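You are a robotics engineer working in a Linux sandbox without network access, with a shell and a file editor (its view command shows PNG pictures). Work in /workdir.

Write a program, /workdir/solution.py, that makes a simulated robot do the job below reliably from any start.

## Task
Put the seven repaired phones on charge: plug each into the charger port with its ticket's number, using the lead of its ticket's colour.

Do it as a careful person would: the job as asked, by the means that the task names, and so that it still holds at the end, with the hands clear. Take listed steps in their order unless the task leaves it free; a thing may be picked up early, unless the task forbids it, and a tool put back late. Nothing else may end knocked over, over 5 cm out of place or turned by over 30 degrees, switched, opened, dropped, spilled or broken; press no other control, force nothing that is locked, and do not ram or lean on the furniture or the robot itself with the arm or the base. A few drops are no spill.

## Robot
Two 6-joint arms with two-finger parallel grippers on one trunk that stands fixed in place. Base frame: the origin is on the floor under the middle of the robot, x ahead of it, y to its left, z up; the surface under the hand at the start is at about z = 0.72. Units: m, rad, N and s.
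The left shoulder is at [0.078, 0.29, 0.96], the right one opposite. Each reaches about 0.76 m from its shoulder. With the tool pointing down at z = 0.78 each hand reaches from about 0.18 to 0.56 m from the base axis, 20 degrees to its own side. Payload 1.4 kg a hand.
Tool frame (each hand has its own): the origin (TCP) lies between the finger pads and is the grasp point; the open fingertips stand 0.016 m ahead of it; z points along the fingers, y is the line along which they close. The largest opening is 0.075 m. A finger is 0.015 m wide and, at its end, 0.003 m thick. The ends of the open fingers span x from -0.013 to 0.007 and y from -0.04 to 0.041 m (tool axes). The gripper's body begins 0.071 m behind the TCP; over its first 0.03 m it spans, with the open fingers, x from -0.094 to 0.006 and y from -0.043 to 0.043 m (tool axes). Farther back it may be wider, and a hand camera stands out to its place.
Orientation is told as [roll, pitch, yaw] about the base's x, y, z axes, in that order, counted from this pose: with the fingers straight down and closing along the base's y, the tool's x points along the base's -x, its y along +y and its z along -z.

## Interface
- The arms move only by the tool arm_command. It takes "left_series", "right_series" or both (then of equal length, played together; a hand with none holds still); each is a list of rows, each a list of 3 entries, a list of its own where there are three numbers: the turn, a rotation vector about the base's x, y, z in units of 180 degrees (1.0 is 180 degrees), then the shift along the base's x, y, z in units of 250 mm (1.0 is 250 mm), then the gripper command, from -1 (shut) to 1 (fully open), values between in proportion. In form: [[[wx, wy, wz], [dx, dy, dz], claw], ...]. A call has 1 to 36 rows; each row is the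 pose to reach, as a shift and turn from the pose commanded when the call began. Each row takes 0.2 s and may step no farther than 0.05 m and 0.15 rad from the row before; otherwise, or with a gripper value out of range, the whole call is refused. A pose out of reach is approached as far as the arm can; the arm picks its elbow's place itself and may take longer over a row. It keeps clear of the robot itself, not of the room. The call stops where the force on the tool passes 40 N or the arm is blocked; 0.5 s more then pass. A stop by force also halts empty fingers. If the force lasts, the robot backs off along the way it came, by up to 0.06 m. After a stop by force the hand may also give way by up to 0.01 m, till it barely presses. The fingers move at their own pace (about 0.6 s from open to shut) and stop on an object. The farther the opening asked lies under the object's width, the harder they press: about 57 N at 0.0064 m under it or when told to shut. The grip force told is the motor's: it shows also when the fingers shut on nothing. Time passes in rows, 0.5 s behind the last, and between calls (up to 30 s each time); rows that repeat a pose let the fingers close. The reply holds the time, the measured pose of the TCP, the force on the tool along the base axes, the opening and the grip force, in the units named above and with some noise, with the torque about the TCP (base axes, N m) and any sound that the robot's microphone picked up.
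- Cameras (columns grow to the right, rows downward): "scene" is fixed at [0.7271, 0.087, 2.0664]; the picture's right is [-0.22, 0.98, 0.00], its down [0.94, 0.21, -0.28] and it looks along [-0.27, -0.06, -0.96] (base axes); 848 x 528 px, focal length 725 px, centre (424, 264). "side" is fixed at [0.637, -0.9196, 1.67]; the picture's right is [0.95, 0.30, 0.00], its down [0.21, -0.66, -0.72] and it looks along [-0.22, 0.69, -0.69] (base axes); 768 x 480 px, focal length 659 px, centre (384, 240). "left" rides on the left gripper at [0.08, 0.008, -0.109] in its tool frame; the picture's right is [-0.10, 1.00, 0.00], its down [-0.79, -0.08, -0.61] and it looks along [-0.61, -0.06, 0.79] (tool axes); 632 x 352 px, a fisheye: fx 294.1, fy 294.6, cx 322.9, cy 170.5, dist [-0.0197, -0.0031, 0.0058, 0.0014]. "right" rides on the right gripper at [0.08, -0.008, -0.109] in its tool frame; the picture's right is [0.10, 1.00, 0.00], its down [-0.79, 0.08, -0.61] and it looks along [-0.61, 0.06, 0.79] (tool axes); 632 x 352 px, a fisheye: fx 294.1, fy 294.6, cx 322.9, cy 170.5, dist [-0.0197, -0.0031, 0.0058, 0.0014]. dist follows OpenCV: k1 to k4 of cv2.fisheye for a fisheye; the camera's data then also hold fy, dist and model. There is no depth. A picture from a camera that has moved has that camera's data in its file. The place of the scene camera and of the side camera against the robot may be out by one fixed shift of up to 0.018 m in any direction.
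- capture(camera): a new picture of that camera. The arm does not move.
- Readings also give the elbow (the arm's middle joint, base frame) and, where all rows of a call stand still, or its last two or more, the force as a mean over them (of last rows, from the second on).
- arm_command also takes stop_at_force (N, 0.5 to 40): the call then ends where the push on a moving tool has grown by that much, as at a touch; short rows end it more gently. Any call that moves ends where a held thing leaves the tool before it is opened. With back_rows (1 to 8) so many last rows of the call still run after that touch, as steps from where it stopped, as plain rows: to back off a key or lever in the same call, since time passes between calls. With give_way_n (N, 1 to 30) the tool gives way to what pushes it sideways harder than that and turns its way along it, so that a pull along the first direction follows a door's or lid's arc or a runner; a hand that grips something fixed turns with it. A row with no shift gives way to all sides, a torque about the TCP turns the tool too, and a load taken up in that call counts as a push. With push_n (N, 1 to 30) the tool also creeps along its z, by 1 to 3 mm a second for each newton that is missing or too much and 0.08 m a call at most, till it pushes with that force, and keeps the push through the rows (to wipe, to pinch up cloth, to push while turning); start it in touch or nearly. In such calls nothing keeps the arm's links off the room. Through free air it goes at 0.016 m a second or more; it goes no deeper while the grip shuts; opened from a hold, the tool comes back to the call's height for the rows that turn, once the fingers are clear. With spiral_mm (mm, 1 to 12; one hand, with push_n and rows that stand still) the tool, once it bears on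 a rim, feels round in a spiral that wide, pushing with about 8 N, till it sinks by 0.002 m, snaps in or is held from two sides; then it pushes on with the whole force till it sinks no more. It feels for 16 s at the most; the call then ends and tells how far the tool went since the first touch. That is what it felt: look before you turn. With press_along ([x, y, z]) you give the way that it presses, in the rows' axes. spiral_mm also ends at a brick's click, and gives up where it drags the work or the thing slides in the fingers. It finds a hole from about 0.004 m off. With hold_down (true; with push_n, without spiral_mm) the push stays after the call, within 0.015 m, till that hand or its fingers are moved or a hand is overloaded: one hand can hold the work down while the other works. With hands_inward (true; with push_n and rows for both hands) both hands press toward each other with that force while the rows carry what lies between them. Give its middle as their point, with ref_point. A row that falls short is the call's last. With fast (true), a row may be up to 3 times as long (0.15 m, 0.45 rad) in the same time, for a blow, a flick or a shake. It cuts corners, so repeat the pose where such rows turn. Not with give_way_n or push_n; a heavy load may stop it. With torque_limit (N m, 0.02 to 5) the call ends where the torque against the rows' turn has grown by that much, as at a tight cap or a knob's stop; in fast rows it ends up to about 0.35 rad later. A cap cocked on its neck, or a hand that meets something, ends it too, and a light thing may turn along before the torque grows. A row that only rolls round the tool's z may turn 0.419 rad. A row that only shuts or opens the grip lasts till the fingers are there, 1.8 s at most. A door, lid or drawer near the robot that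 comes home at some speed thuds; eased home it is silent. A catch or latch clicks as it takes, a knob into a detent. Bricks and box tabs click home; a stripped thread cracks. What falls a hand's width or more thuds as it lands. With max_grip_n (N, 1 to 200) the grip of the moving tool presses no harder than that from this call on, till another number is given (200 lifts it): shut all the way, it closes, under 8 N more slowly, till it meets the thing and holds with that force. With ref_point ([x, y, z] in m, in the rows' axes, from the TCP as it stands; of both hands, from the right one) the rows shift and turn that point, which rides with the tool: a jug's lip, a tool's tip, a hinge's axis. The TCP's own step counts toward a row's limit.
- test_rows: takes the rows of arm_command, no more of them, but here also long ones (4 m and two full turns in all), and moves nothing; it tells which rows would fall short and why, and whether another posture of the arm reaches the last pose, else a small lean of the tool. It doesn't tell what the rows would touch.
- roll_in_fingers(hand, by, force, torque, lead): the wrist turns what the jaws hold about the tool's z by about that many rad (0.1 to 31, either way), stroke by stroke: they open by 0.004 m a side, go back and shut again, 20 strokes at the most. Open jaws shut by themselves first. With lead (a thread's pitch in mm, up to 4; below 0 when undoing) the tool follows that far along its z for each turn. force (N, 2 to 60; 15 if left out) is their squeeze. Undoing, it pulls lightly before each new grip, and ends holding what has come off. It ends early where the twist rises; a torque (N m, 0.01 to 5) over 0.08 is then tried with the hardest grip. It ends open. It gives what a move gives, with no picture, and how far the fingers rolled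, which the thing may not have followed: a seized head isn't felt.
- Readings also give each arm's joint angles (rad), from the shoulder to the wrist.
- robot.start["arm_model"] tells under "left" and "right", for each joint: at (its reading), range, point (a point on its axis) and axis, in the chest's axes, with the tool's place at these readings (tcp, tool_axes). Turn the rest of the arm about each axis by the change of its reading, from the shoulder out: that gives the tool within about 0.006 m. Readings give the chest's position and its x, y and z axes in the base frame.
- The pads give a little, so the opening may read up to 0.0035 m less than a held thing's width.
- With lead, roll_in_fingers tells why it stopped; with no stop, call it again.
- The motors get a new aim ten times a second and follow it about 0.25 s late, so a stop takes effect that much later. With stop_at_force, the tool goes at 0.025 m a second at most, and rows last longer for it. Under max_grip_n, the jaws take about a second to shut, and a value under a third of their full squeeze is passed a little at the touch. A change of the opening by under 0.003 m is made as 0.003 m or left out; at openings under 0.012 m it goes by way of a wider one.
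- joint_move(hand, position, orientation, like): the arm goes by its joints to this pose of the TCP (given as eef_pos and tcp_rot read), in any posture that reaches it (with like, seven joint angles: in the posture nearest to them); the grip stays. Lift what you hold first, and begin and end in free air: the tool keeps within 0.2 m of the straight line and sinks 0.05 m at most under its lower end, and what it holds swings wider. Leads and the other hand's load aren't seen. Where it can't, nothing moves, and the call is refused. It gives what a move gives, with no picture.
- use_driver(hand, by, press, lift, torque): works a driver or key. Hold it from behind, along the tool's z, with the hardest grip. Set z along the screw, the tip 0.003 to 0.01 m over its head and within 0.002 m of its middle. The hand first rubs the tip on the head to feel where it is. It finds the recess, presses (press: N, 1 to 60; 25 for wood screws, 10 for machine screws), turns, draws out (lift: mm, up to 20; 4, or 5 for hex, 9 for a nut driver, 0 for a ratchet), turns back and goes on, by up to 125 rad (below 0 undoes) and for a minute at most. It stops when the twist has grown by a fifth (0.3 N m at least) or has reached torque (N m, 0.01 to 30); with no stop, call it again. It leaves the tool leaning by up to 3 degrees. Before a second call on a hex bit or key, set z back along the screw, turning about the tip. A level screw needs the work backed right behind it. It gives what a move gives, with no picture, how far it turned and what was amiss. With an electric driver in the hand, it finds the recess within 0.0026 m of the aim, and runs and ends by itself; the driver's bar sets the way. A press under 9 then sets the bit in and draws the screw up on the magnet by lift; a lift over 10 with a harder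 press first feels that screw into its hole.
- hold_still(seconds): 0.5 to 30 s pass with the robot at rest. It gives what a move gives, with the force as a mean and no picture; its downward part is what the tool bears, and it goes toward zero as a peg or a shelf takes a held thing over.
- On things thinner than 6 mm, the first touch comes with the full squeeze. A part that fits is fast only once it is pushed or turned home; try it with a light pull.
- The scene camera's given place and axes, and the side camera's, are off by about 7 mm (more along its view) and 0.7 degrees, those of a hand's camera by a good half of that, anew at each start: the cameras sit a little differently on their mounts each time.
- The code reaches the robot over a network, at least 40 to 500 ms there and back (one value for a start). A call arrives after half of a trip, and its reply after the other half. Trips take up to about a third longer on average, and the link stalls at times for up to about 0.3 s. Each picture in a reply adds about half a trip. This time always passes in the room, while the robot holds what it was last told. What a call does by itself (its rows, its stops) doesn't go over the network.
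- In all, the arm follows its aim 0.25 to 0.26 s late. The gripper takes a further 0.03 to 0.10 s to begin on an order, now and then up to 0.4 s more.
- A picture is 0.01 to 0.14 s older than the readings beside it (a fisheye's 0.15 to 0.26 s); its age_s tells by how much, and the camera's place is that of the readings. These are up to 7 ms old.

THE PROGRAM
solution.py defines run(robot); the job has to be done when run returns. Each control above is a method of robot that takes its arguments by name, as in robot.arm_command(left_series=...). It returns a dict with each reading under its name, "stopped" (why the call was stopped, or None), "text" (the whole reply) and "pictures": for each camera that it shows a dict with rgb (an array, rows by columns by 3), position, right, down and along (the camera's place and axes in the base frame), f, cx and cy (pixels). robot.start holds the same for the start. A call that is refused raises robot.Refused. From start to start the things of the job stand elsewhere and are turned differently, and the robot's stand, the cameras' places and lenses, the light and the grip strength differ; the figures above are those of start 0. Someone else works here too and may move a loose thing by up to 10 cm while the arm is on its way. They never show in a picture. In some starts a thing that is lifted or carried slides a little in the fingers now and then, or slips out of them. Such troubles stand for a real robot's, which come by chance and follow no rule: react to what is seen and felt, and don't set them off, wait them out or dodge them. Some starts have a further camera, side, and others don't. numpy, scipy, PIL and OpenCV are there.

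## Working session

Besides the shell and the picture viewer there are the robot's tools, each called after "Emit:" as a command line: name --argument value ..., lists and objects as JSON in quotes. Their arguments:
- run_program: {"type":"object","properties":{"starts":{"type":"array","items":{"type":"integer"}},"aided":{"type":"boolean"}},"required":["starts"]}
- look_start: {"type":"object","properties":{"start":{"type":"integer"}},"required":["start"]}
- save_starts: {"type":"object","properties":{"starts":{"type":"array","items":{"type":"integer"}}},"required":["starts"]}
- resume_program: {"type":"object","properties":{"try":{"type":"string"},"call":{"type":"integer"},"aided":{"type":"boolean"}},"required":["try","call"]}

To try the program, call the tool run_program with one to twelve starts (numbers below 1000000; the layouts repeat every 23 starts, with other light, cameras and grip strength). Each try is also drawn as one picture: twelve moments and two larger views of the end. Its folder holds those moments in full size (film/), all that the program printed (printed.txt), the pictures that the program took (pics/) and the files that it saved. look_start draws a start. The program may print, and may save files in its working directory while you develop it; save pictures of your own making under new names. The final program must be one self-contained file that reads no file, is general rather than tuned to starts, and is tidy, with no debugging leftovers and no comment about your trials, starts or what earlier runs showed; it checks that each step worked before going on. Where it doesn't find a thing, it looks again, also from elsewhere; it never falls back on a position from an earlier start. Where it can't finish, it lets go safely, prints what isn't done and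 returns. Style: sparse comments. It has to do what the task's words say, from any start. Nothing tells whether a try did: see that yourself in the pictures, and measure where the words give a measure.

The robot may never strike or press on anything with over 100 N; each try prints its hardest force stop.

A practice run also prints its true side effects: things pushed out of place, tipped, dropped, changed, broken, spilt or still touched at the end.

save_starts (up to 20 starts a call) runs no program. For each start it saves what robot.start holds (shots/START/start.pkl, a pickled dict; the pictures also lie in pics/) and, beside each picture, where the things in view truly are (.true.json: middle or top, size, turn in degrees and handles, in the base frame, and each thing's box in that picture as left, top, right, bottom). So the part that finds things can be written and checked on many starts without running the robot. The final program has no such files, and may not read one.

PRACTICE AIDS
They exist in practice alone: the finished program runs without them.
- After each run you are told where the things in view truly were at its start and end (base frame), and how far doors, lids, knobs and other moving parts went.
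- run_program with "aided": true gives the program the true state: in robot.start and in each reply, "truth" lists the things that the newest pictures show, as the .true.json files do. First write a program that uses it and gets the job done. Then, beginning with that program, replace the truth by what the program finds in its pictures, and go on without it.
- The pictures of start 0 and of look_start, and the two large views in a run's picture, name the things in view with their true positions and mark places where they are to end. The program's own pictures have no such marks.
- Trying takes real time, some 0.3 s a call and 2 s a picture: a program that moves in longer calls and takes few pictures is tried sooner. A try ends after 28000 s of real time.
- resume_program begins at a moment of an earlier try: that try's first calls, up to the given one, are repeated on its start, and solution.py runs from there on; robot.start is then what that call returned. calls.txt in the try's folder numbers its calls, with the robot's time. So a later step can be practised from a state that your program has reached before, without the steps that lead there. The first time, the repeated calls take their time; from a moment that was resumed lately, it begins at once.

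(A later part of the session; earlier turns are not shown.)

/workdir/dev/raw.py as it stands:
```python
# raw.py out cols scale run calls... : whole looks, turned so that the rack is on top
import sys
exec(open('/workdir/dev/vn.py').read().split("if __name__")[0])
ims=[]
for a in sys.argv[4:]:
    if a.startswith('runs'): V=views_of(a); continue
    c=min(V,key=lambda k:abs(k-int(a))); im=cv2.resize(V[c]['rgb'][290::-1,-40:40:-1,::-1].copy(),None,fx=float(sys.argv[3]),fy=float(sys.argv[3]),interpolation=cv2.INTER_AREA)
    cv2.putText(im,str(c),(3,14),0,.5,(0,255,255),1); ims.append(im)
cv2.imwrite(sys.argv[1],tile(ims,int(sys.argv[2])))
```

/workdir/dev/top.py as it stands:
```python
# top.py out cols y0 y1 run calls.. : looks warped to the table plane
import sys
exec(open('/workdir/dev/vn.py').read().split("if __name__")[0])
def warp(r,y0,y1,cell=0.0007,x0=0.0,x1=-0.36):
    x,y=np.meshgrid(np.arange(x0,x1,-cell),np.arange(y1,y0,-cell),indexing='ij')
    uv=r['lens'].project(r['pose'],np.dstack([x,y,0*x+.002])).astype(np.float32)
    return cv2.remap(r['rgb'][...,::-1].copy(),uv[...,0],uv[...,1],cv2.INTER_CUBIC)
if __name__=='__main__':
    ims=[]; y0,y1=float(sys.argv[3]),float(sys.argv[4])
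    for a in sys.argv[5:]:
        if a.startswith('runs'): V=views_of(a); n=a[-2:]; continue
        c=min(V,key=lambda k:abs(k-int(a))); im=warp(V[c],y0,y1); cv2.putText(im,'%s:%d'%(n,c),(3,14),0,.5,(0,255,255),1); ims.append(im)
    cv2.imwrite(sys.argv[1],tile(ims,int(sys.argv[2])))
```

Emit:
run_program --starts '[114,112,113,115,116,117,118,119,120,121,122,123]'

```text
start 114: the program ran to its end; ended at 991 s after 417 calls; force stops 0; side effects: none; picture: runs/033_start114/film.png
truly, at the start (base frame, m): green lead middle [0.23, 0.069, 0.724]; wide green plug middle [0.357, 0.095, 0.724], turned -89.0 degrees; narrow green plug middle [0.356, 0.046, 0.724], turned -88.0 degrees; red lead middle [0.187, 0.244, 0.723]; wide red plug middle [0.275, 0.343, 0.725], turned -51.0 degrees; narrow red plug middle [0.306, 0.293, 0.724], turned -60.0 degrees; white lead middle [0.269, -0.103, 0.722]; wide white plug middle [0.398, -0.107, 0.724], turned -102.0 degrees; narrow white plug middle [0.388, -0.154, 0.723], turned -102.0 degrees; purple lead middle [0.224, -0.445, 0.722]; wide purple plug middle [0.313, -0.352, 0.724], turned -54.0 degrees; narrow purple plug middle [0.341, -0.391, 0.723], turned -54.0 degrees; yellow lead middle [0.215, -0.246, 0.722]; wide yellow plug middle [0.34, -0.215, 0.724], turned -87.0 degrees; narrow yellow plug middle [0.343, -0.263, 0.723], turned -87.0 degrees; blue lead middle [0.26, 0.251, 0.723]
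truly, at the end (base frame, m): green lead middle [0.343, 0.181, 0.746]; wide green plug middle [0.429, 0.021, 0.753], turned -90.0 degrees; narrow green plug middle [0.429, 0.34, 0.746], turned -90.0 degrees; red lead middle [0.346, 0.11, 0.748]; wide red plug middle [0.428, -0.035, 0.753], turned -90.0 degrees; narrow red plug middle [0.429, 0.258, 0.746], turned -90.0 degrees; white lead middle [0.329, 0.085, 0.734]; wide white plug middle [0.428, -0.007, 0.753], turned -90.0 degrees; narrow white plug middle [0.429, 0.176, 0.746], turned -90.0 degrees; purple lead middle [0.329, -0.001, 0.735]; wide purple plug middle [0.428, -0.091, 0.753], turned -90.0 degrees; narrow purple plug middle [0.429, 0.094, 0.746], turned -90.0 degrees; yellow lead middle [0.306, -0.146, 0.732]; wide yellow plug middle [0.428, -0.063, 0.753], turned -90.0 degrees; narrow yellow plug middle [0.429, -0.22, 0.746], turned -90.0 degrees; blue lead middle [0.306, -0.232, 0.733]
real 1487 s

start 112: the program ran to its end; ended at 1264 s after 500 calls; force stops 0; side effects: none; picture: runs/033_start112/film.png
truly, at the start (base frame, m): green lead middle [0.297, 0.209, 0.723]; wide green plug middle [0.416, 0.208, 0.724], turned -103.0 degrees; narrow green plug middle [0.427, 0.165, 0.723], turned -100.0 degrees; red lead middle [0.381, 0.34, 0.723]; wide red plug middle [0.484, 0.419, 0.724], turned -63.0 degrees; narrow red plug middle [0.503, 0.377, 0.723], turned -68.0 degrees; white lead middle [0.366, -0.016, 0.722]; wide white plug middle [0.495, -0.021, 0.724], turned -103.0 degrees; narrow white plug middle [0.485, -0.068, 0.723], turned -103.0 degrees; purple lead middle [0.344, -0.312, 0.722]; wide purple plug middle [0.467, -0.271, 0.724], turned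 -83.0 degrees; narrow purple plug middle [0.474, -0.319, 0.723], turned -83.0 degrees; yellow lead middle [0.376, -0.151, 0.722]; wide yellow plug middle [0.501, -0.116, 0.724], turned -85.0 degrees; narrow yellow plug middle [0.505, -0.164, 0.723], turned -85.0 degrees; blue lead middle [0.35, 0.278, 0.723]
truly, at the end (base frame, m): green lead middle [0.446, 0.281, 0.748]; wide green plug middle [0.529, 0.121, 0.753], turned -90.0 degrees; narrow green plug middle [0.529, 0.44, 0.746], turned -90.0 degrees; red lead middle [0.446, 0.209, 0.748]; wide red plug middle [0.529, 0.065, 0.753], turned -90.0 degrees; narrow red plug middle [0.529, 0.358, 0.746], turned -90.0 degrees; white lead middle [0.429, 0.186, 0.734]; wide white plug middle [0.528, 0.093, 0.753], turned -90.0 degrees; narrow white plug middle [0.529, 0.276, 0.746], turned -90.0 degrees; purple lead middle [0.429, 0.1, 0.735]; wide purple plug middle [0.528, 0.009, 0.753], turned -90.0 degrees; narrow purple plug middle [0.529, 0.194, 0.746], turned -90.0 degrees; yellow lead middle [0.405, -0.046, 0.732]; wide yellow plug middle [0.528, 0.037, 0.753], turned -90.0 degrees; narrow yellow plug middle [0.529, -0.12, 0.746], turned -90.0 degrees; blue lead middle [0.406, -0.13, 0.733]
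real 1823 s

start 113: the program ran to its end; ended at 1034 s after 417 calls; force stops 0; side effects: none; picture: runs/033_start113/film.png
truly, at the start (base frame, m): green lead middle [0.307, 0.066, 0.722]; wide green plug middle [0.43, 0.104, 0.724], turned -80.0 degrees; narrow green plug middle [0.437, 0.056, 0.723], turned -80.0 degrees; red lead middle [0.362, 0.352, 0.722]; wide red plug middle [0.484, 0.394, 0.724], turned -82.0 degrees; narrow red plug middle [0.491, 0.347, 0.723], turned -82.0 degrees; white lead middle [0.344, -0.034, 0.723]; wide white plug middle [0.477, -0.085, 0.724], turned -119.0 degrees; narrow white plug middle [0.426, -0.114, 0.723], turned -115.0 degrees; purple lead middle [0.374, -0.292, 0.722]; wide purple plug middle [0.5, -0.315, 0.724], turned -106.0 degrees; narrow purple plug middle [0.484, -0.36, 0.723], turned -112.0 degrees; yellow lead middle [0.369, -0.216, 0.723]; wide yellow plug middle [0.498, -0.213, 0.724], turned -97.0 degrees; narrow yellow plug middle [0.491, -0.261, 0.723], turned -99.0 degrees; blue lead middle [0.306, 0.153, 0.722]
truly, at the end (base frame, m): green lead middle [0.443, 0.18, 0.746]; wide green plug middle [0.529, 0.021, 0.753], turned -90.0 degrees; narrow green plug middle [0.529, 0.34, 0.746], turned -90.0 degrees; red lead middle [0.446, 0.11, 0.747]; wide red plug middle [0.529, -0.035, 0.753], turned -90.0 degrees; narrow red plug middle [0.529, 0.258, 0.746], turned -90.0 degrees; white lead middle [0.429, 0.085, 0.734]; wide white plug middle [0.529, -0.007, 0.753], turned -90.0 degrees; narrow white plug middle [0.529, 0.176, 0.746], turned -90.0 degrees; purple lead middle [0.43, 0.004, 0.735]; wide purple plug middle [0.528, -0.091, 0.753], turned -91.0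 degrees; narrow purple plug middle [0.529, 0.094, 0.746], turned -90.0 degrees; yellow lead middle [0.406, -0.146, 0.732]; wide yellow plug middle [0.528, -0.063, 0.753], turned -90.0 degrees; narrow yellow plug middle [0.529, -0.22, 0.746], turned -90.0 degrees; blue lead middle [0.406, -0.23, 0.733]
real 1553 s

start 115: the program ran to its end; ended at 1964 s after 791 calls; force stops 1, the hardest at 40 N; side effects: none; picture: runs/033_start115/film.png
truly, at the start (base frame, m): green lead middle [0.288, 0.076, 0.723]; wide green plug middle [0.422, 0.114, 0.724], turned -84.0 degrees; narrow green plug middle [0.404, 0.071, 0.723], turned -79.0 degrees; red lead middle [0.22, 0.374, 0.722]; wide red plug middle [0.358, 0.35, 0.724], turned -112.0 degrees; narrow red plug middle [0.318, 0.309, 0.724], turned -98.0 degrees; white lead middle [0.3, -0.048, 0.723]; wide white plug middle [0.419, -0.081, 0.724], turned -115.0 degrees; narrow white plug middle [0.407, -0.126, 0.723], turned -119.0 degrees; purple lead middle [0.265, -0.359, 0.722]; wide purple plug middle [0.383, -0.308, 0.724], turned -77.0 degrees; narrow purple plug middle [0.394, -0.355, 0.723], turned -77.0 degrees; yellow lead middle [0.309, -0.175, 0.722]; wide yellow plug middle [0.438, -0.183, 0.724], turned -104.0 degrees; narrow yellow plug middle [0.426, -0.229, 0.723], turned -104.0 degrees; blue lead middle [0.286, 0.268, 0.723]
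truly, at the end (base frame, m): green lead middle [0.41, 0.179, 0.744]; wide green plug middle [0.479, 0.021, 0.753], turned 90.0 degrees; narrow green plug middle [0.479, 0.34, 0.746], turned 90.0 degrees; red lead middle [0.397, 0.11, 0.749]; wide red plug middle [0.479, -0.035, 0.753], turned -90.0 degrees; narrow red plug middle [0.478, 0.258, 0.746], turned -90.0 degrees; white lead middle [0.379, 0.085, 0.734]; wide white plug middle [0.479, -0.007, 0.753], turned -90.0 degrees; narrow white plug middle [0.479, 0.176, 0.746], turned -90.0 degrees; purple lead middle [0.379, -0.001, 0.735]; wide purple plug middle [0.478, -0.091, 0.753], turned -90.0 degrees; narrow purple plug middle [0.479, 0.094, 0.746], turned -90.0 degrees; yellow lead middle [0.356, -0.15, 0.731]; wide yellow plug middle [0.478, -0.063, 0.753], turned -90.0 degrees; narrow yellow plug middle [0.479, -0.22, 0.746], turned -90.0 degrees; blue lead middle [0.356, -0.229, 0.733]
real 2463 s

start 116: the program ran to its end; ended at 1091 s after 435 calls; force stops 0; side effects: none; picture: runs/033_start116/film.png
truly, at the start (base frame, m): green lead middle [0.2, 0.175, 0.722]; wide green plug middle [0.321, 0.22, 0.724], turned -80.0 degrees; narrow green plug middle [0.327, 0.178, 0.724], turned -74.0 degrees; red lead middle [0.153, 0.412, 0.721]; wide red plug middle [0.277, 0.448, 0.724], turned -84.0 degrees; narrow red plug middle [0.281, 0.4, 0.723], turned -84.0 degrees; white lead middle [0.224, -0.042, 0.722]; wide white plug middle [0.351, -0.021, 0.724], turned -91.0 degrees; narrow white plug middle [0.35, -0.069, 0.723], turned -91.0 degrees; purple lead middle [0.186, -0.318, 0.722]; wide purple plug middle [0.284, -0.235, 0.724], turned -61.0 degrees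; narrow purple plug middle [0.308, -0.277, 0.723], turned -61.0 degrees; yellow lead middle [0.242, -0.166, 0.722]; wide yellow plug middle [0.371, -0.168, 0.724], turned -102.0 degrees; narrow yellow plug middle [0.361, -0.215, 0.723], turned -102.0 degrees; blue lead middle [0.256, 0.3, 0.722]
truly, at the end (base frame, m): green lead middle [0.343, 0.28, 0.746]; wide green plug middle [0.429, 0.121, 0.753], turned -90.0 degrees; narrow green plug middle [0.429, 0.44, 0.746], turned -90.0 degrees; red lead middle [0.346, 0.21, 0.747]; wide red plug middle [0.428, 0.065, 0.753], turned -90.0 degrees; narrow red plug middle [0.429, 0.358, 0.746], turned -90.0 degrees; white lead middle [0.329, 0.185, 0.734]; wide white plug middle [0.428, 0.093, 0.753], turned -90.0 degrees; narrow white plug middle [0.428, 0.276, 0.746], turned -90.0 degrees; purple lead middle [0.329, 0.1, 0.735]; wide purple plug middle [0.428, 0.009, 0.753], turned -90.0 degrees; narrow purple plug middle [0.429, 0.194, 0.746], turned -90.0 degrees; yellow lead middle [0.305, -0.046, 0.732]; wide yellow plug middle [0.428, 0.037, 0.753], turned -90.0 degrees; narrow yellow plug middle [0.429, -0.12, 0.746], turned -90.0 degrees; blue lead middle [0.305, -0.13, 0.733]
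real 1579 s

start 117: the program ran to its end; ended at 1231 s after 502 calls; force stops 0; side effects: none; picture: runs/033_start117/film.png
truly, at the start (base frame, m): green lead middle [0.339, 0.097, 0.723]; wide green plug middle [0.447, 0.168, 0.724], turned -68.0 degrees; narrow green plug middle [0.465, 0.123, 0.723], turned -67.0 degrees; red lead middle [0.317, 0.309, 0.722]; wide red plug middle [0.421, 0.385, 0.724], turned -65.0 degrees; narrow red plug middle [0.442, 0.342, 0.723], turned -66.0 degrees; white lead middle [0.352, -0.051, 0.723]; wide white plug middle [0.472, -0.067, 0.724], turned -110.0 degrees; narrow white plug middle [0.472, -0.116, 0.723], turned -111.0 degrees; purple lead middle [0.373, -0.338, 0.722]; wide purple plug middle [0.49, -0.284, 0.724], turned -76.0 degrees; narrow purple plug middle [0.502, -0.331, 0.723], turned -76.0 degrees; yellow lead middle [0.368, -0.213, 0.722]; wide yellow plug middle [0.488, -0.166, 0.724], turned -79.0 degrees; narrow yellow plug middle [0.497, -0.214, 0.723], turned -80.0 degrees; blue lead middle [0.323, 0.277, 0.723]
truly, at the end (base frame, m): green lead middle [0.443, 0.23, 0.746]; wide green plug middle [0.529, 0.071, 0.753], turned -90.0 degrees; narrow green plug middle [0.529, 0.39, 0.746], turned -90.0 degrees; red lead middle [0.446, 0.16, 0.747]; wide red plug middle [0.529, 0.015, 0.753], turned -90.0 degrees; narrow red plug middle [0.529, 0.308, 0.746], turned -90.0 degrees; white lead middle [0.429, 0.134, 0.734]; wide white plug middle [0.528, 0.043, 0.753], turned -90.0 degrees; narrow white plug middle [0.529, 0.226, 0.746], turned -90.0 degrees; purple lead middle [0.429, 0.05, 0.735]; wide purple plug middle [0.528, -0.041, 0.753], turned -90.0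 degrees; narrow purple plug middle [0.529, 0.144, 0.746], turned -90.0 degrees; yellow lead middle [0.406, -0.096, 0.732]; wide yellow plug middle [0.528, -0.013, 0.753], turned -90.0 degrees; narrow yellow plug middle [0.529, -0.17, 0.746], turned -90.0 degrees; blue lead middle [0.406, -0.179, 0.733]
real 1775 s

start 118: the program ran to its end; ended at 1124 s after 470 calls; force stops 0; side effects: none; picture: runs/033_start118/film.png
truly, at the start (base frame, m): green lead middle [0.246, 0.122, 0.724]; wide green plug middle [0.379, 0.13, 0.724], turned -88.0 degrees; narrow green plug middle [0.365, 0.086, 0.723], turned -98.0 degrees; red lead middle [0.196, 0.37, 0.722]; wide red plug middle [0.323, 0.343, 0.724], turned -113.0 degrees; narrow red plug middle [0.304, 0.299, 0.723], turned -113.0 degrees; white lead middle [0.211, -0.098, 0.723]; wide white plug middle [0.343, -0.079, 0.724], turned -90.0 degrees; narrow white plug middle [0.332, -0.125, 0.723], turned -96.0 degrees; purple lead middle [0.263, -0.416, 0.722]; wide purple plug middle [0.385, -0.373, 0.724], turned -81.0 degrees; narrow purple plug middle [0.392, -0.421, 0.723], turned -81.0 degrees; yellow lead middle [0.21, -0.186, 0.723]; wide yellow plug middle [0.337, -0.19, 0.724], turned -100.0 degrees; narrow yellow plug middle [0.329, -0.237, 0.723], turned -100.0 degrees; blue lead middle [0.256, 0.146, 0.723]
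truly, at the end (base frame, m): green lead middle [0.344, 0.18, 0.746]; wide green plug middle [0.429, 0.021, 0.753], turned -90.0 degrees; narrow green plug middle [0.428, 0.34, 0.746], turned -90.0 degrees; red lead middle [0.346, 0.11, 0.748]; wide red plug middle [0.429, -0.035, 0.753], turned -90.0 degrees; narrow red plug middle [0.429, 0.258, 0.746], turned -90.0 degrees; white lead middle [0.329, 0.086, 0.733]; wide white plug middle [0.429, -0.007, 0.753], turned -90.0 degrees; narrow white plug middle [0.429, 0.176, 0.746], turned -90.0 degrees; purple lead middle [0.329, 0.0, 0.735]; wide purple plug middle [0.428, -0.091, 0.753], turned -90.0 degrees; narrow purple plug middle [0.429, 0.094, 0.746], turned -90.0 degrees; yellow lead middle [0.306, -0.146, 0.732]; wide yellow plug middle [0.428, -0.063, 0.753], turned -90.0 degrees; narrow yellow plug middle [0.429, -0.22, 0.746], turned -90.0 degrees; blue lead middle [0.306, -0.23, 0.733]
real 1766 s

start 119: the program ran to its end; ended at 1044 s after 418 calls; force stops 0; side effects: none; picture: runs/033_start119/film.png
truly, at the start (base frame, m): green lead middle [0.277, 0.012, 0.722]; wide green plug middle [0.395, 0.063, 0.724], turned -78.0 degrees; narrow green plug middle [0.406, 0.016, 0.723], turned -78.0 degrees; red lead middle [0.326, 0.251, 0.722]; wide red plug middle [0.424, 0.335, 0.724], turned -60.0 degrees; narrow red plug middle [0.448, 0.293, 0.723], turned -60.0 degrees; white lead middle [0.269, -0.229, 0.723]; wide white plug middle [0.395, -0.17, 0.724], turned -76.0 degrees; narrow white plug middle [0.388, -0.228, 0.724], turned -71.0 degrees; purple lead middle [0.291, -0.456, 0.722]; wide purple plug middle [0.415, -0.421, 0.724], turned -85.0 degrees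; narrow purple plug middle [0.42, -0.468, 0.723], turned -85.0 degrees; yellow lead middle [0.315, -0.306, 0.723]; wide yellow plug middle [0.436, -0.266, 0.724], turned -80.0 degrees; narrow yellow plug middle [0.445, -0.314, 0.723], turned -83.0 degrees; blue lead middle [0.287, 0.127, 0.722]
truly, at the end (base frame, m): green lead middle [0.393, 0.13, 0.746]; wide green plug middle [0.479, -0.029, 0.753], turned -90.0 degrees; narrow green plug middle [0.479, 0.29, 0.746], turned -90.0 degrees; red lead middle [0.396, 0.06, 0.748]; wide red plug middle [0.479, -0.085, 0.753], turned -90.0 degrees; narrow red plug middle [0.479, 0.208, 0.746], turned -90.0 degrees; white lead middle [0.379, 0.035, 0.734]; wide white plug middle [0.478, -0.057, 0.753], turned -90.0 degrees; narrow white plug middle [0.479, 0.126, 0.746], turned -90.0 degrees; purple lead middle [0.379, -0.05, 0.735]; wide purple plug middle [0.478, -0.141, 0.753], turned -90.0 degrees; narrow purple plug middle [0.479, 0.044, 0.746], turned -90.0 degrees; yellow lead middle [0.356, -0.196, 0.732]; wide yellow plug middle [0.478, -0.113, 0.753], turned -90.0 degrees; narrow yellow plug middle [0.479, -0.27, 0.746], turned -90.0 degrees; blue lead middle [0.356, -0.28, 0.733]
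real 1572 s

start 120: the program ran to its end; ended at 1249 s after 487 calls; force stops 0; side effects: none; picture: runs/033_start120/film.png
truly, at the start (base frame, m): green lead middle [0.233, 0.157, 0.722]; wide green plug middle [0.354, 0.2, 0.724], turned -81.0 degrees; narrow green plug middle [0.362, 0.153, 0.723], turned -81.0 degrees; red lead middle [0.233, 0.454, 0.722]; wide red plug middle [0.361, 0.446, 0.724], turned -104.0 degrees; narrow red plug middle [0.35, 0.4, 0.723], turned -104.0 degrees; white lead middle [0.278, -0.059, 0.722]; wide white plug middle [0.387, 0.011, 0.724], turned -68.0 degrees; narrow white plug middle [0.405, -0.033, 0.723], turned -68.0 degrees; purple lead middle [0.294, -0.245, 0.723]; wide purple plug middle [0.416, -0.207, 0.724], turned -84.0 degrees; narrow purple plug middle [0.424, -0.255, 0.723], turned -84.0 degrees; yellow lead middle [0.274, -0.161, 0.723]; wide yellow plug middle [0.394, -0.098, 0.724], turned -72.0 degrees; narrow yellow plug middle [0.397, -0.149, 0.723], turned -73.0 degrees; blue lead middle [0.31, 0.309, 0.722]
truly, at the end (base frame, m): green lead middle [0.393, 0.28, 0.746]; wide green plug middle [0.479, 0.121, 0.753], turned -90.0 degrees; narrow green plug middle [0.479, 0.44, 0.746], turned -90.0 degrees; red lead middle [0.396, 0.21, 0.748]; wide red plug middle [0.478, 0.065, 0.753], turned -90.0 degrees; narrow red plug middle [0.479, 0.358, 0.746], turned -90.0 degrees; white lead middle [0.379, 0.185, 0.734]; wide white plug middle [0.478, 0.093, 0.753], turned -90.0 degrees; narrow white plug middle [0.479, 0.276, 0.746], turned -90.0 degrees; purple lead middle [0.379, 0.099, 0.735]; wide purple plug middle [0.478, 0.009, 0.753], turned -90.0 degrees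; narrow purple plug middle [0.479, 0.194, 0.746], turned -90.0 degrees; yellow lead middle [0.373, -0.04, 0.733]; wide yellow plug middle [0.478, 0.037, 0.753], turned 90.0 degrees; narrow yellow plug middle [0.479, -0.12, 0.746], turned 90.0 degrees; blue lead middle [0.356, -0.129, 0.731]
real 1818 s

start 121: the program ran to its end; ended at 2251 s after 900 calls; force stops 1, the hardest at 40 N; side effects: charge red lead a is still touched; picture: runs/033_start121/film.png
truly, at the start (base frame, m): green lead middle [0.331, -0.053, 0.722]; wide green plug middle [0.438, 0.018, 0.724], turned -65.0 degrees; narrow green plug middle [0.454, -0.019, 0.723], turned -73.0 degrees; red lead middle [0.351, 0.241, 0.723]; wide red plug middle [0.475, 0.271, 0.724], turned -89.0 degrees; narrow red plug middle [0.481, 0.222, 0.724], turned -90.0 degrees; white lead middle [0.3, -0.245, 0.723]; wide white plug middle [0.427, -0.206, 0.724], turned -81.0 degrees; narrow white plug middle [0.424, -0.25, 0.723], turned -84.0 degrees; purple lead middle [0.336, -0.487, 0.722]; wide purple plug middle [0.45, -0.425, 0.724], turned -72.0 degrees; narrow purple plug middle [0.464, -0.471, 0.723], turned -72.0 degrees; yellow lead middle [0.359, -0.317, 0.723]; wide yellow plug middle [0.488, -0.322, 0.724], turned -104.0 degrees; narrow yellow plug middle [0.478, -0.369, 0.723], turned -104.0 degrees; blue lead middle [0.38, 0.216, 0.724]
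truly, at the end (base frame, m): green lead middle [0.368, 0.234, 0.727]; wide green plug middle [0.443, 0.264, 0.724], turned -103.0 degrees; narrow green plug middle [0.529, 0.24, 0.746], turned -90.0 degrees; red lead middle [0.385, 0.129, 0.742]; wide red plug middle [0.452, 0.053, 0.773], turned -127.0 degrees; narrow red plug middle [0.529, 0.158, 0.746], turned -90.0 degrees; white lead middle [0.429, -0.015, 0.732]; wide white plug middle [0.529, -0.107, 0.753], turned -90.0 degrees; narrow white plug middle [0.529, 0.076, 0.746], turned -90.0 degrees; purple lead middle [0.43, -0.101, 0.735]; wide purple plug middle [0.528, -0.191, 0.753], turned -90.0 degrees; narrow purple plug middle [0.529, -0.006, 0.746], turned -89.0 degrees; yellow lead middle [0.423, -0.239, 0.733]; wide yellow plug middle [0.528, -0.163, 0.753], turned 90.0 degrees; narrow yellow plug middle [0.529, -0.32, 0.746], turned 90.0 degrees; blue lead middle [0.406, -0.331, 0.731]
call cap
real 2790 s

start 122: the program ran to its end; ended at 1281 s after 533 calls; force stops 0; side effects: none; picture: runs/033_start122/film.png
truly, at the start (base frame, m): green lead middle [0.36, 0.05, 0.722]; wide green plug middle [0.482, 0.093, 0.724], turned -82.0 degrees; narrow green plug middle [0.49, 0.045, 0.723], turned -82.0 degrees; red lead middle [0.358, 0.295, 0.722]; wide red plug middle [0.485, 0.277, 0.724], turned -109.0 degrees; narrow red plug middle [0.47, 0.232, 0.723], turned -109.0 degrees; white lead middle [0.376, -0.251, 0.724]; wide white plug middle [0.473, -0.166, 0.724], turned -57.0 degrees; narrow white plug middle [0.498, -0.207, 0.723], turned -58.0 degrees; purple lead middle [0.369, -0.386, 0.724]; wide purple plug middle [0.485, -0.434, 0.724], turned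 -123.0 degrees; narrow purple plug middle [0.464, -0.478, 0.723], turned -121.0 degrees; yellow lead middle [0.344, -0.365, 0.724]; wide yellow plug middle [0.458, -0.309, 0.724], turned -78.0 degrees; narrow yellow plug middle [0.475, -0.354, 0.724], turned -77.0 degrees; blue lead middle [0.294, 0.13, 0.722]
truly, at the end (base frame, m): green lead middle [0.446, 0.128, 0.747]; wide green plug middle [0.529, -0.029, 0.753], turned -90.0 degrees; narrow green plug middle [0.529, 0.29, 0.746], turned -90.0 degrees; red lead middle [0.435, 0.064, 0.747]; wide red plug middle [0.529, -0.085, 0.753], turned -90.0 degrees; narrow red plug middle [0.529, 0.208, 0.746], turned -90.0 degrees; white lead middle [0.428, 0.037, 0.734]; wide white plug middle [0.528, -0.056, 0.753], turned -91.0 degrees; narrow white plug middle [0.528, 0.126, 0.746], turned -90.0 degrees; purple lead middle [0.454, -0.038, 0.751]; wide purple plug middle [0.528, -0.141, 0.753], turned -91.0 degrees; narrow purple plug middle [0.529, 0.044, 0.747], turned -91.0 degrees; yellow lead middle [0.405, -0.196, 0.732]; wide yellow plug middle [0.528, -0.113, 0.753], turned -90.0 degrees; narrow yellow plug middle [0.529, -0.27, 0.746], turned -90.0 degrees; blue lead middle [0.406, -0.28, 0.733]
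real 1921 s

start 123: the program ran to its end; ended at 1035 s after 387 calls; force stops 0; side effects: none; picture: runs/033_start123/film.png
truly, at the start (base frame, m): green lead middle [0.288, 0.057, 0.723]; wide green plug middle [0.383, 0.138, 0.724], turned -69.0 degrees; narrow green plug middle [0.414, 0.097, 0.724], turned -60.0 degrees; red lead middle [0.279, 0.42, 0.722]; wide red plug middle [0.406, 0.397, 0.724], turned -111.0 degrees; narrow red plug middle [0.389, 0.352, 0.723], turned -111.0 degrees; white lead middle [0.344, -0.088, 0.722]; wide white plug middle [0.469, -0.059, 0.724], turned -88.0 degrees; narrow white plug middle [0.471, -0.107, 0.723], turned -88.0 degrees; purple lead middle [0.336, -0.37, 0.722]; wide purple plug middle [0.446, -0.302, 0.724], turned -69.0 degrees; narrow purple plug middle [0.463, -0.347, 0.723], turned -69.0 degrees; yellow lead middle [0.348, -0.236, 0.722]; wide yellow plug middle [0.449, -0.156, 0.724], turned -62.0 degrees; narrow yellow plug middle [0.471, -0.198, 0.723], turned -62.0 degrees; blue lead middle [0.331, 0.278, 0.722]
truly, at the end (base frame, m): green lead middle [0.444, 0.23, 0.746]; wide green plug middle [0.529, 0.071, 0.753], turned -90.0 degrees; narrow green plug middle [0.529, 0.39, 0.746], turned -90.0 degrees; red lead middle [0.446, 0.16, 0.747]; wide red plug middle [0.528, 0.015, 0.753], turned -90.0 degrees; narrow red plug middle [0.529, 0.308, 0.746], turned -90.0 degrees; white lead middle [0.429, 0.135, 0.734]; wide white plug middle [0.528, 0.043, 0.753], turned -90.0 degrees; narrow white plug middle [0.529, 0.226, 0.746], turned -90.0 degrees; purple lead middle [0.429, 0.05, 0.735]; wide purple plug middle [0.528, -0.041, 0.753], turned -90.0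 degrees; narrow purple plug middle [0.529, 0.144, 0.746], turned -90.0 degrees; yellow lead middle [0.406, -0.096, 0.732]; wide yellow plug middle [0.528, -0.013, 0.753], turned -90.0 degrees; narrow yellow plug middle [0.529, -0.17, 0.746], turned -90.0 degrees; blue lead middle [0.406, -0.18, 0.733]
real 1473 s
```

```bash
cd /workdir; python3 dev/sm.py runs/033_start115 runs/033_start121 runs/033_start122 runs/033_start112 runs/033_start117 runs/033_start120 runs/033_start118
```

```text
# runs/033_start115 | 26 O@-40m nrX!WAY | 32 O@-40m wr>-8,-38 DRAG-G | 78 B@17 nl>-8,15 DRAG-R | 121 R@34 nl[22].+ | 143 G@42 nr nrL12 nr nr!UNCLEAR | 158 W@26 nl[26].+ DRAG-G | 205 G@42 nr nr nr nr!UNCLEAR | 217 P@4 nrX!WAY | 223 G@42 wrX!WAY | 229 P@4 wrX!WAY | 235 G@42 237:CABLE-Gn>-12,-14 | 272 G@4 nrX>-8,-7 | 310 G@42m nlX!LANE>-6,46 | 360 Y@-5m nl>-8,-7 | 382 G@42 nl(unseen)(unseen)!its other end does not come down beside it>-6,39 | 431 G@42 wl>-8,45 | 451 G@42 nl(STOP459  the force on the tool passed )[58c][-34][-33][-24].+ | 487 P@6 490:CABLE-Pn>-8,-30 | 526 P@6 nr>-8,4 | 547 O@-30 nr[26].+ | 568 B@-22 nr[25].+ | 592 Y@-14 nr[26].+ | 617 P@18 nl[14].+ | 638 Y wr.+ | 656 P wr.+ | 674 B wr.+ | 691 W wl.+ | 709 O wr.+ | 727 R wl>-8,34 | 744 R wl.+ | 761 G wl.+ END 790
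# runs/033_start121 | 26 P@-40 nr>-8,-42 | 45 O@-30 nr[55c][-44][-30].+ | 76 W@5 nr>-8,2 DRAG-Y | 119 Y@-14 nr[59c][-22].+ | 146 B@28 nl>-12,25 DRAG-R | 200 W@-25 nr>-8,-27 | 222 G@2 nr>-8,0 DRAG-R | 278 R@16m nl!NOTFOUND | 290 R@16m wlX!WAY | 296 R@16m 298:CABLE-Rn>-15,32 | 332 R@13 nl>-8,10 DRAG-B | 375 B@42m nl>-8,39 | 395 R@23 nl>-8,19 | 417 B@13 nl>-8,11 | 437 G@42 nr>-8,-4 | 459 G@5 nr>-8,3 | 478 G@42 nr>-11,-4 | 499 G@5 nr>-11,3 | 518 G@42 nl[20].+ | 543 R@34 nl[3][25].+ | 572 W@25 nr>-8,22 | 592 B@-22 nr[19].+ | 616 W@26 nl[17].+ | 637 P@18 nr[17].+ | 660 Y wr.+ | 677 P wr.+ | 694 B wr.+ | 711 W wr.+ | 729 O wrX>-8,-36 | 745 O wr(STOP753  the force on the tool passed ).+ | 765 R wl>-6,16 | 783 R wr wl>-6,16 | 803 R wr wl>-6,17 | 823 R wr wl>-8,16 | 843 R wr wl>-11,21 | 864 R wr wl>-6,17 | 884 R wr wl>-8,15 END 900
# runs/033_start122 | 28 P@-40 nr>-11,-42 DRAG-Y | 81 R@34 nl[24].+ | 103 G@42 nl[33]..+ | 128 W@13 nrX>-8,10 DRAG-P | 173 B@-9 nr>-8,-11 | 192 W@26 nl[15][28].+ | 221 P@18 nr[25].+ | 247 Y@-40m nr nr nr nr!UNCLEAR | 265 Y@-40m wr>-8,-38 | 284 O@-30 nr[39].+ | 307 B@-22 nr[26].+ | 328 Y@-14 nr[17].+ | 349 Y wr.+ | 366 P wr.+ | 383 B wr.+ | 400 W wl>-8,17 | 418 W wr.+(STOP436  the arm was blocked; the comm) | 439 O wr wr.+ | 458 R wl>-8,15 | 476 R wr....+ | 500 G wl.+ END 532
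# runs/033_start112 | 26 P@-40 nr>-8,-42 | 45 O@-30 nr[42].+ | 71 B@6 nl>-6,4 DRAG-G | 113 G@42 nlE>-8,9 | 151 R@34 nl[24].+ | 175 G@42 nlX>-8,40 | 199 G@42 nl nl nl nl!UNCLEAR | 213 G@42 wl>-8,46 | 232 G@42 nl[30].+ | 256 W@26 nl[21].+ | 279 Y@-14 nr[26].+ | 301 B@-22m nr[32].+ | 322 P@6 nr>-8,3 | 342 P@18 nl[18].+ | 364 Y wl.+ | 381 P wl.+ | 398 B wr.+ | 416 W wl.+ | 434 O wr.+ | 452 R wl.+ | 470 G wl.+ END 499
# runs/033_start117 | 26 W@-40 nr>-8,-42 DRAG-O | 71 Y@-14 nr[17].+ | 94 O@-21 nr>-8,-23 DRAG-G | 137 G@8 nl>-8,5 | 157 B@-3 nl>-8,-5 | 178 R@34 nl[28].+ | 199 G@42 nl[24].+ | 223 W@13 nr>-8,9 | 245 W@26 nl[13][31].+ | 271 P@12 nr>-8,9 | 294 O@-30 nr[33].+ | 317 P@18 nl[14][29].+ | 343 B@-22 nr[29].+ | 365 Y wr.+ | 382 P wl.+ | 400 B wr.+ | 418 W wl.+ | 436 O wr.+ | 454 R wl.+ | 472 G wl.+ END 501
# runs/033_start120 | 26 O@-40 nl>-12,2 | 48 O@-40 nr>-8,-43 | 70 B@5 nl>-8,3 | 90 R@34 nl[21].+ | 111 G@42 nl[27].+ | 134 W@26 nl[18].+ | 161 P@-5 nr>-8,-7 DRAG-Y | 205 P@18 nl[27].+ | 233 Y@-14!REACH | 236 Y@-14 wr>-8,-11 | 255 O@-30 nr[4][23].+ | 280 Y@-14 nr[56c][-20].+ | 305 B@-22 nr[62c][-17].+ | 330 Y wl wr.+ | 351 P wl.+ | 369 B wrX>-8,-23 | 386 B wr.+ | 403 W wl.+ | 421 O wr.+ | 439 R wl.+ | 457 G wl.+ END 486
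# runs/033_start118 | 26 Y@-14 nr[61c][-60c][30].+ DRAG-W | 79 O@-23 nr>-8,-25 | 103 B@7 nl>-8,5 | 124 R@34 nlL0X!WAY | 130 R@34 wlL12>-8,36 | 149 R@34 nl[31].+ | 170 G@42 nl[36].+ | 191 W@26 nr>-8,-7 | 216 W@26 nl[24].+ | 237 P@-5 nr>-8,-7 | 259 O@-30 nr[31].+ | 280 B@-22 nr[46c][-60c][31].+ | 311 P@18 nl[32].+ | 333 Y wr.+ | 351 P wr.+ | 368 B wr.+ | 385 W wl.+ | 403 O wr.+ | 421 R wl.+ | 440 G wl.+ END 469
```

```bash
cd /workdir; grep tickets runs/033_start121/notes.txt | cut -c100-; awk '$1>=765' runs/033_start121/notes.txt | grep 'put\|plug red\|pick' | cut -c1-100; python3 dev/top.py v/a.png 3 0.0 0.35 runs/033_start121 778 786 806 826 846 887
```

```text
ange', 6)] rack [ 533.4 -166.7]mm
765 == pick red wide left 25 False True
768 plug red wide [-93.7 349.4]mm -36.82 0.05341 0.9751 1
779 put [-65.  164.3]mm -37.24
783 == pick red wide right 25 False True
786 plug red wide [-66.8 163.2]mm -79.74 0.1109 0.9964 1
786 == pick red wide left 25 False True
789 plug red wide [-70.1 162.7]mm -66.09 0.1391 0.9983 1
799 put [-65.  164.3]mm -37.24
803 == pick red wide right 25 False True
806 plug red wide [-64.5 167.9]mm -77.66 0.115 1 1
806 == pick red wide left 25 False True
809 plug red wide [-67.2 167.1]mm -64.6 0.153 0.9998 1
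819 put [-65.  174.3]mm -37.24
823 == pick red wide right 25 False True
826 plug red wide [-63.7 176.1]mm -79.01 0.1289 1 1
826 == pick red wide left 25 False True
829 plug red wide [-67.  175.5]mm -63.26 0.1625 1 1
839 put [-85.  164.3]mm -37.24
843 == pick red wide right 25 False True
846 plug red wide [-88.1 162. ]mm -95.66 0.083 1 1
846 == pick red wide left 25 False True
849 plug red wide [-91.6 160.8]mm -80.41 0.1708 0.9731 1
860 put [-115.   214.3]mm -37.24
864 == pick red wide right 25 False True
867 plug red wide [-113.4  215. ]mm -97.75 0.06729 0.9949 1
867 == pick red wide left 25 False True
870 plug red wide [-116.5  213.5]mm -85.01 0.1227 0.952 1
880 put [-65.  174.3]mm -37.24
884 == pick red wide right 25 False True
887 plug red wide [-66.1 172.7]mm -76.09 0.1179 0.9979 1
887 == pick red wide left 25 False True
890 plug red wide [-68.7 172.5]mm -62.67 0.1492 0.9972 1
900 put [-85.  154.3]mm -37.24
```

View /workdir/v/a.png

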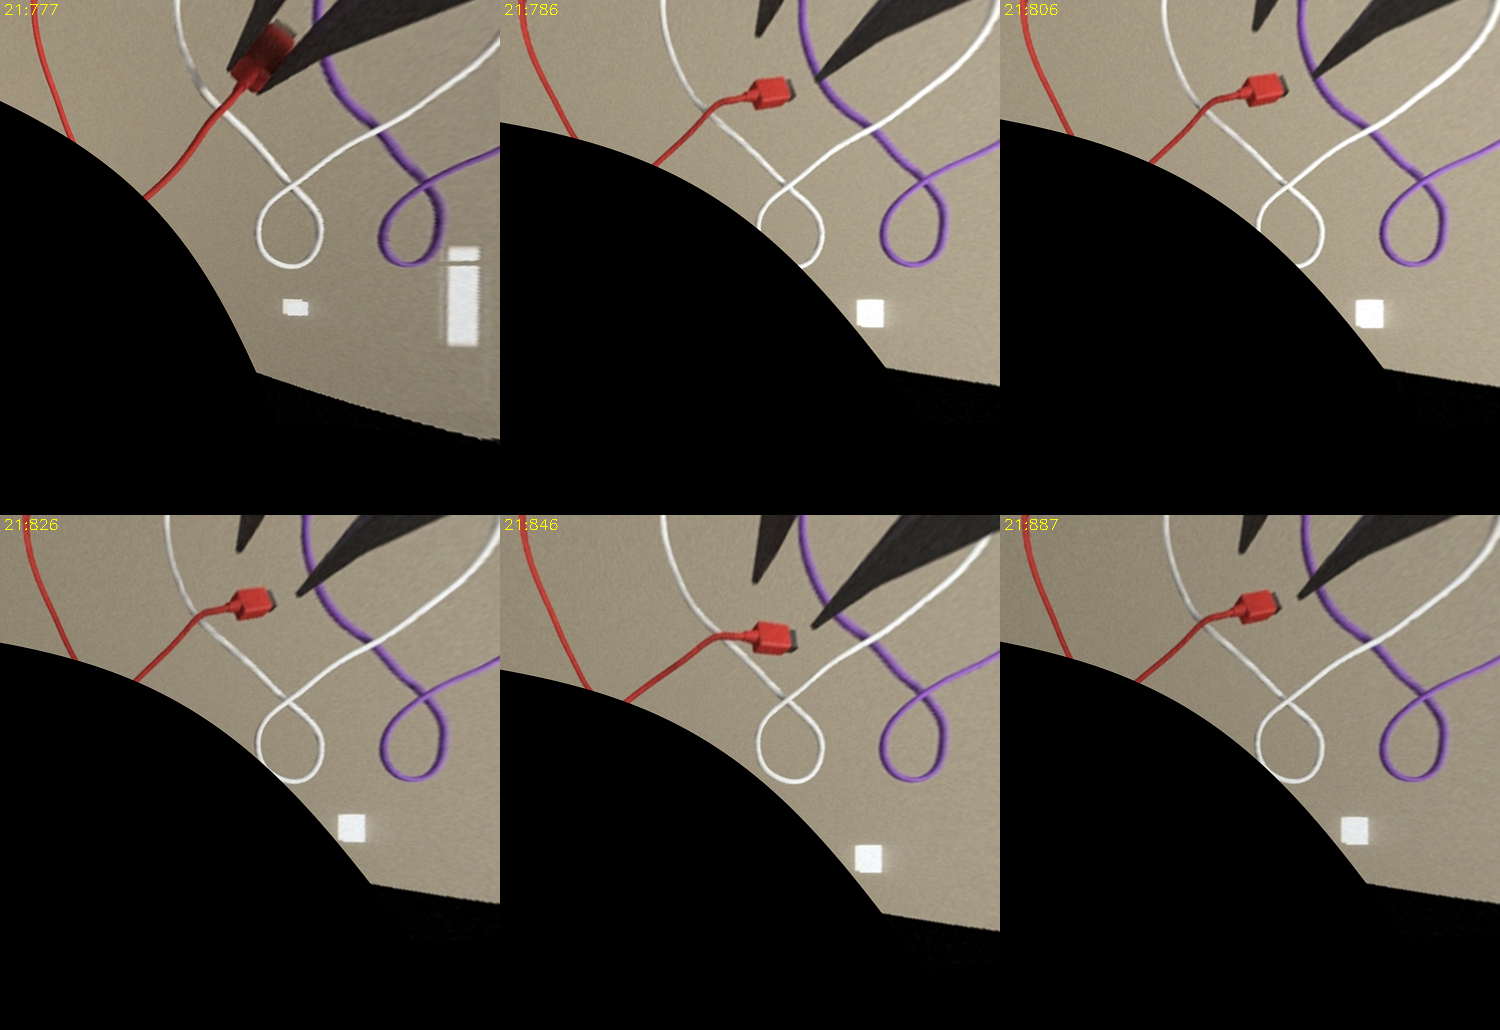

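```bash
cd /workdir; f(){ echo "-- $1"; awk -v a=$2 -v b=$3 '$1>=a && $1<=b' runs/033_$1/notes.txt | grep -v ' look ' | cut -c1-130; }; f start112 199 212; f start122 247 264; f start115 205 216; f start115 451 460; f start121 745 755
```

```text
-- start112
199 plug blue narrow [-63.   39.2]mm 0.5538 0.01776 0.9948 2
199 plug blue wide [-113.4   25.5]mm -35.59 0.04802 1 2
199 #### turn green 0.424 0 [('g', 0.42), ('w', 0.26), ('y', -0.14), ('b', -0.22), ('p', 0.06), ('p', 0.18)]
199 hand [ 0.  44.   0.6]mm
199 == pick green narrow left 25 False True
201 plug green wide [-58.9 400. ]mm 7.226 0.08916 1 1
203 plug green wide [-67.9 400.5]mm 6.817 0.03566 1 2
203 plug green narrow [-120.5  399. ]mm -6.319 0.384 0.9113 2
203 == pick green narrow left 25 False True
205 plug green wide [-59.1 398.3]mm 3.664 0.1029 0.957 1
207 plug green wide [-65.8 400.6]mm 6.823 0.04057 0.9953 2
207 plug green narrow [-120.  399.]mm -4.347 0.3797 0.878 2
207 == pick green narrow left 25 False True
209 plug green wide [-57.  398.8]mm 4.342 0.1103 0.972 1
211 plug green wide [-65.8 400.3]mm 6.274 0.04295 0.9996 2
211 plug green narrow [-121.9  398.4]mm -5.436 0.4205 0.9368 2
211 == pick green narrow left 25 False True
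-- start122
247 plug blue narrow [ -85.4 -110.3]mm 3.907 0.007923 0.9899 2
247 plug blue wide [-109.6  -62.5]mm 4.443 0.006934 0.999 2
247 #### turn yellow -0.4 0 [('y', -0.4), ('o', -0.3), ('b', -0.22), ('y', -0.14)]
247 hand [-65.4  -1.9   0.6]mm
247 == pick yellow narrow right 25 False True
249 plug yellow wide [ -44.3 -242.3]mm 85.62 0.1348 0.9655 2
251 plug yellow wide [ -45.1 -244.1]mm 84.32 0.181 1 2
253 plug yellow narrow [ -37.2 -305.2]mm -85.93 0.2771 0.9728 3
253 plug yellow wide [ -45.1 -243. ]mm 102.9 0.2678 0.9936 3
253 == pick yellow narrow right 25 False True
255 plug yellow wide [ -44.2 -243.4]mm 85.25 0.1351 0.9491 2
257 plug yellow wide [ -45.3 -244.2]mm 85.92 0.1911 0.9981 2
257 plug yellow narrow [ -38.4 -300.3]mm -84.94 0.5358 1 2
257 == pick yellow narrow right 25 False True
259 plug yellow wide [ -44.1 -242.7]mm 86.64 0.1433 1 2
261 plug yellow wide [ -45.5 -244.5]mm 85.71 0.1846 1 2
261 plug yellow narrow [ -38.6 -300.1]mm -84.46 0.4611 0.9714 2
261 == pick yellow narrow right 25 False True
263 plug yellow wide [ -44.1 -242.8]mm 86.34 0.1387 1 2
-- start115
205 plug green wide [-36.3 -97.4]mm 83.38 0.1113 1 4
205 plug green narrow [-26.9 -87.9]mm 63.52 0.1403 1 4
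205 plug yellow wide [ -53.8 -120.1]mm -14.41 0.01374 0.8788 2
205 plug yellow narrow [ -63.1 -166.5]mm -14.78 0.02796 0.9144 2
205 plug orange narrow [ -90.5 -437.8]mm -11.52 0.02235 0.9926 2
205 plug orange wide [ -80.7 -377.7]mm -7.087 0.01906 1 2
205 plug red wide [-100.6  348.1]mm -14.89 0.01272 0.996 1
205 plug purple narrow [ -95.  -290.6]mm 11.81 0.07308 0.673 3
205 plug purple wide [-107.  -244.2]mm 12.11 0.04226 0.7607 3
205 plug blue narrow [-81.8 148.1]mm 14.22 0.01292 1 2
205 plug blue wide [-108.8  184.8]mm 5.874 0.01239 0.995 2
205 plug white wide [-105.8  265.5]mm 2.955 0.02943 0.9971 7
205 #### turn green 0.424 0 [('g', 0.42), ('p', 0.04), ('o', -0.3), ('y', -0.14), ('b', -0.22), ('p', 0.18)]
205 hand [-12.8   4.2   0.6]mm
205 == pick green narrow right 25 False True
207 plug green wide [-41.3 -92.1]mm 105.6 0.1754 0.9917 2
207 plug green narrow [ -44.1 -120.5]mm 75.77 0.3654 0.6926 2
207 == pick green narrow right 25 False True
209 plug green wide [-42.1 -90.4]mm 103.9 0.1194 0.9922 1
211 plug green wide [-39.9 -96.3]mm 82.46 0.1593 1 2
211 plug green narrow [ -40.  -117.3]mm 82.23 0.1187 0.8014 2
211 == pick green narrow right 25 False True
213 plug green wide [-45.2 -89.3]mm 87.17 0.1073 0.9997 1
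215 plug green wide [-40.  -96.6]mm 83.02 0.1527 1 2
215 plug green narrow [ -40.6 -127.2]mm -85.97 0.4655 0.8134 2
215 == pick green narrow right 25 False True
-- start115
451 #### turn green 0.424 0 [('g', 0.42), ('p', 0.06), ('o', -0.3), ('b', -0.22), ('y', -0.14), ('p', 0.18)]
451 hand [12.6 53.3  0.6]mm
451 == pick green narrow left 25 False True
453 plug green narrow [-105.5  396.2]mm -9.486 0.02543 0.9992 2
453 plug green wide [-85.2 448.9]mm 8.463 0.0279 0.9983 2
455 close 0.04045 0.1503 1 0 crossed 0
455 clutter [-4.2 -2.4]
457 above [-1.11 -1.08  2.12  0.4   0.2  -1.3 ]
458 light 11.4
459 STOP left stopped in row 5 (left hand): the force on the tool passed its limit at 40 N (the readings are from after the stop);
459 stroked [ 0.95  0.57 -1.03  0.76 -0.42  1.21] 11.7
460 width 11.1
-- start121
745 #### turn orange None 0 {}
745 == pick orange wide right 25 False True
747 plug orange wide [ -75.4 -375.4]mm -23.12 0.03467 0.9971 1
749 close 0.09799 0.1703 1 0 crossed 0.1641
749 clutter [20.21 21.62]
751 above [-3.96  5.48 -1.04 -0.53  0.96 -1.09]
752 light 15.2
753 STOP right stopped in row 5 (right hand): the force on the tool passed its limit at 40 N (the readings are from after the stop
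753 stroked [-3.14  2.94 -2.26  0.36 -0.79  0.28] 15.6
754 width 15.2
755 held -0.6114 -1.919 [ 4.6 -2.1  0. ]mm 0.02438 0.8565 0.05178
```

```bash
cd /workdir; python3 dev/raw.py v/a.png 3 0.9 runs/033_start112 201 203 runs/033_start122 255 257 runs/033_start115 209 211
```

```text
(no output)
```

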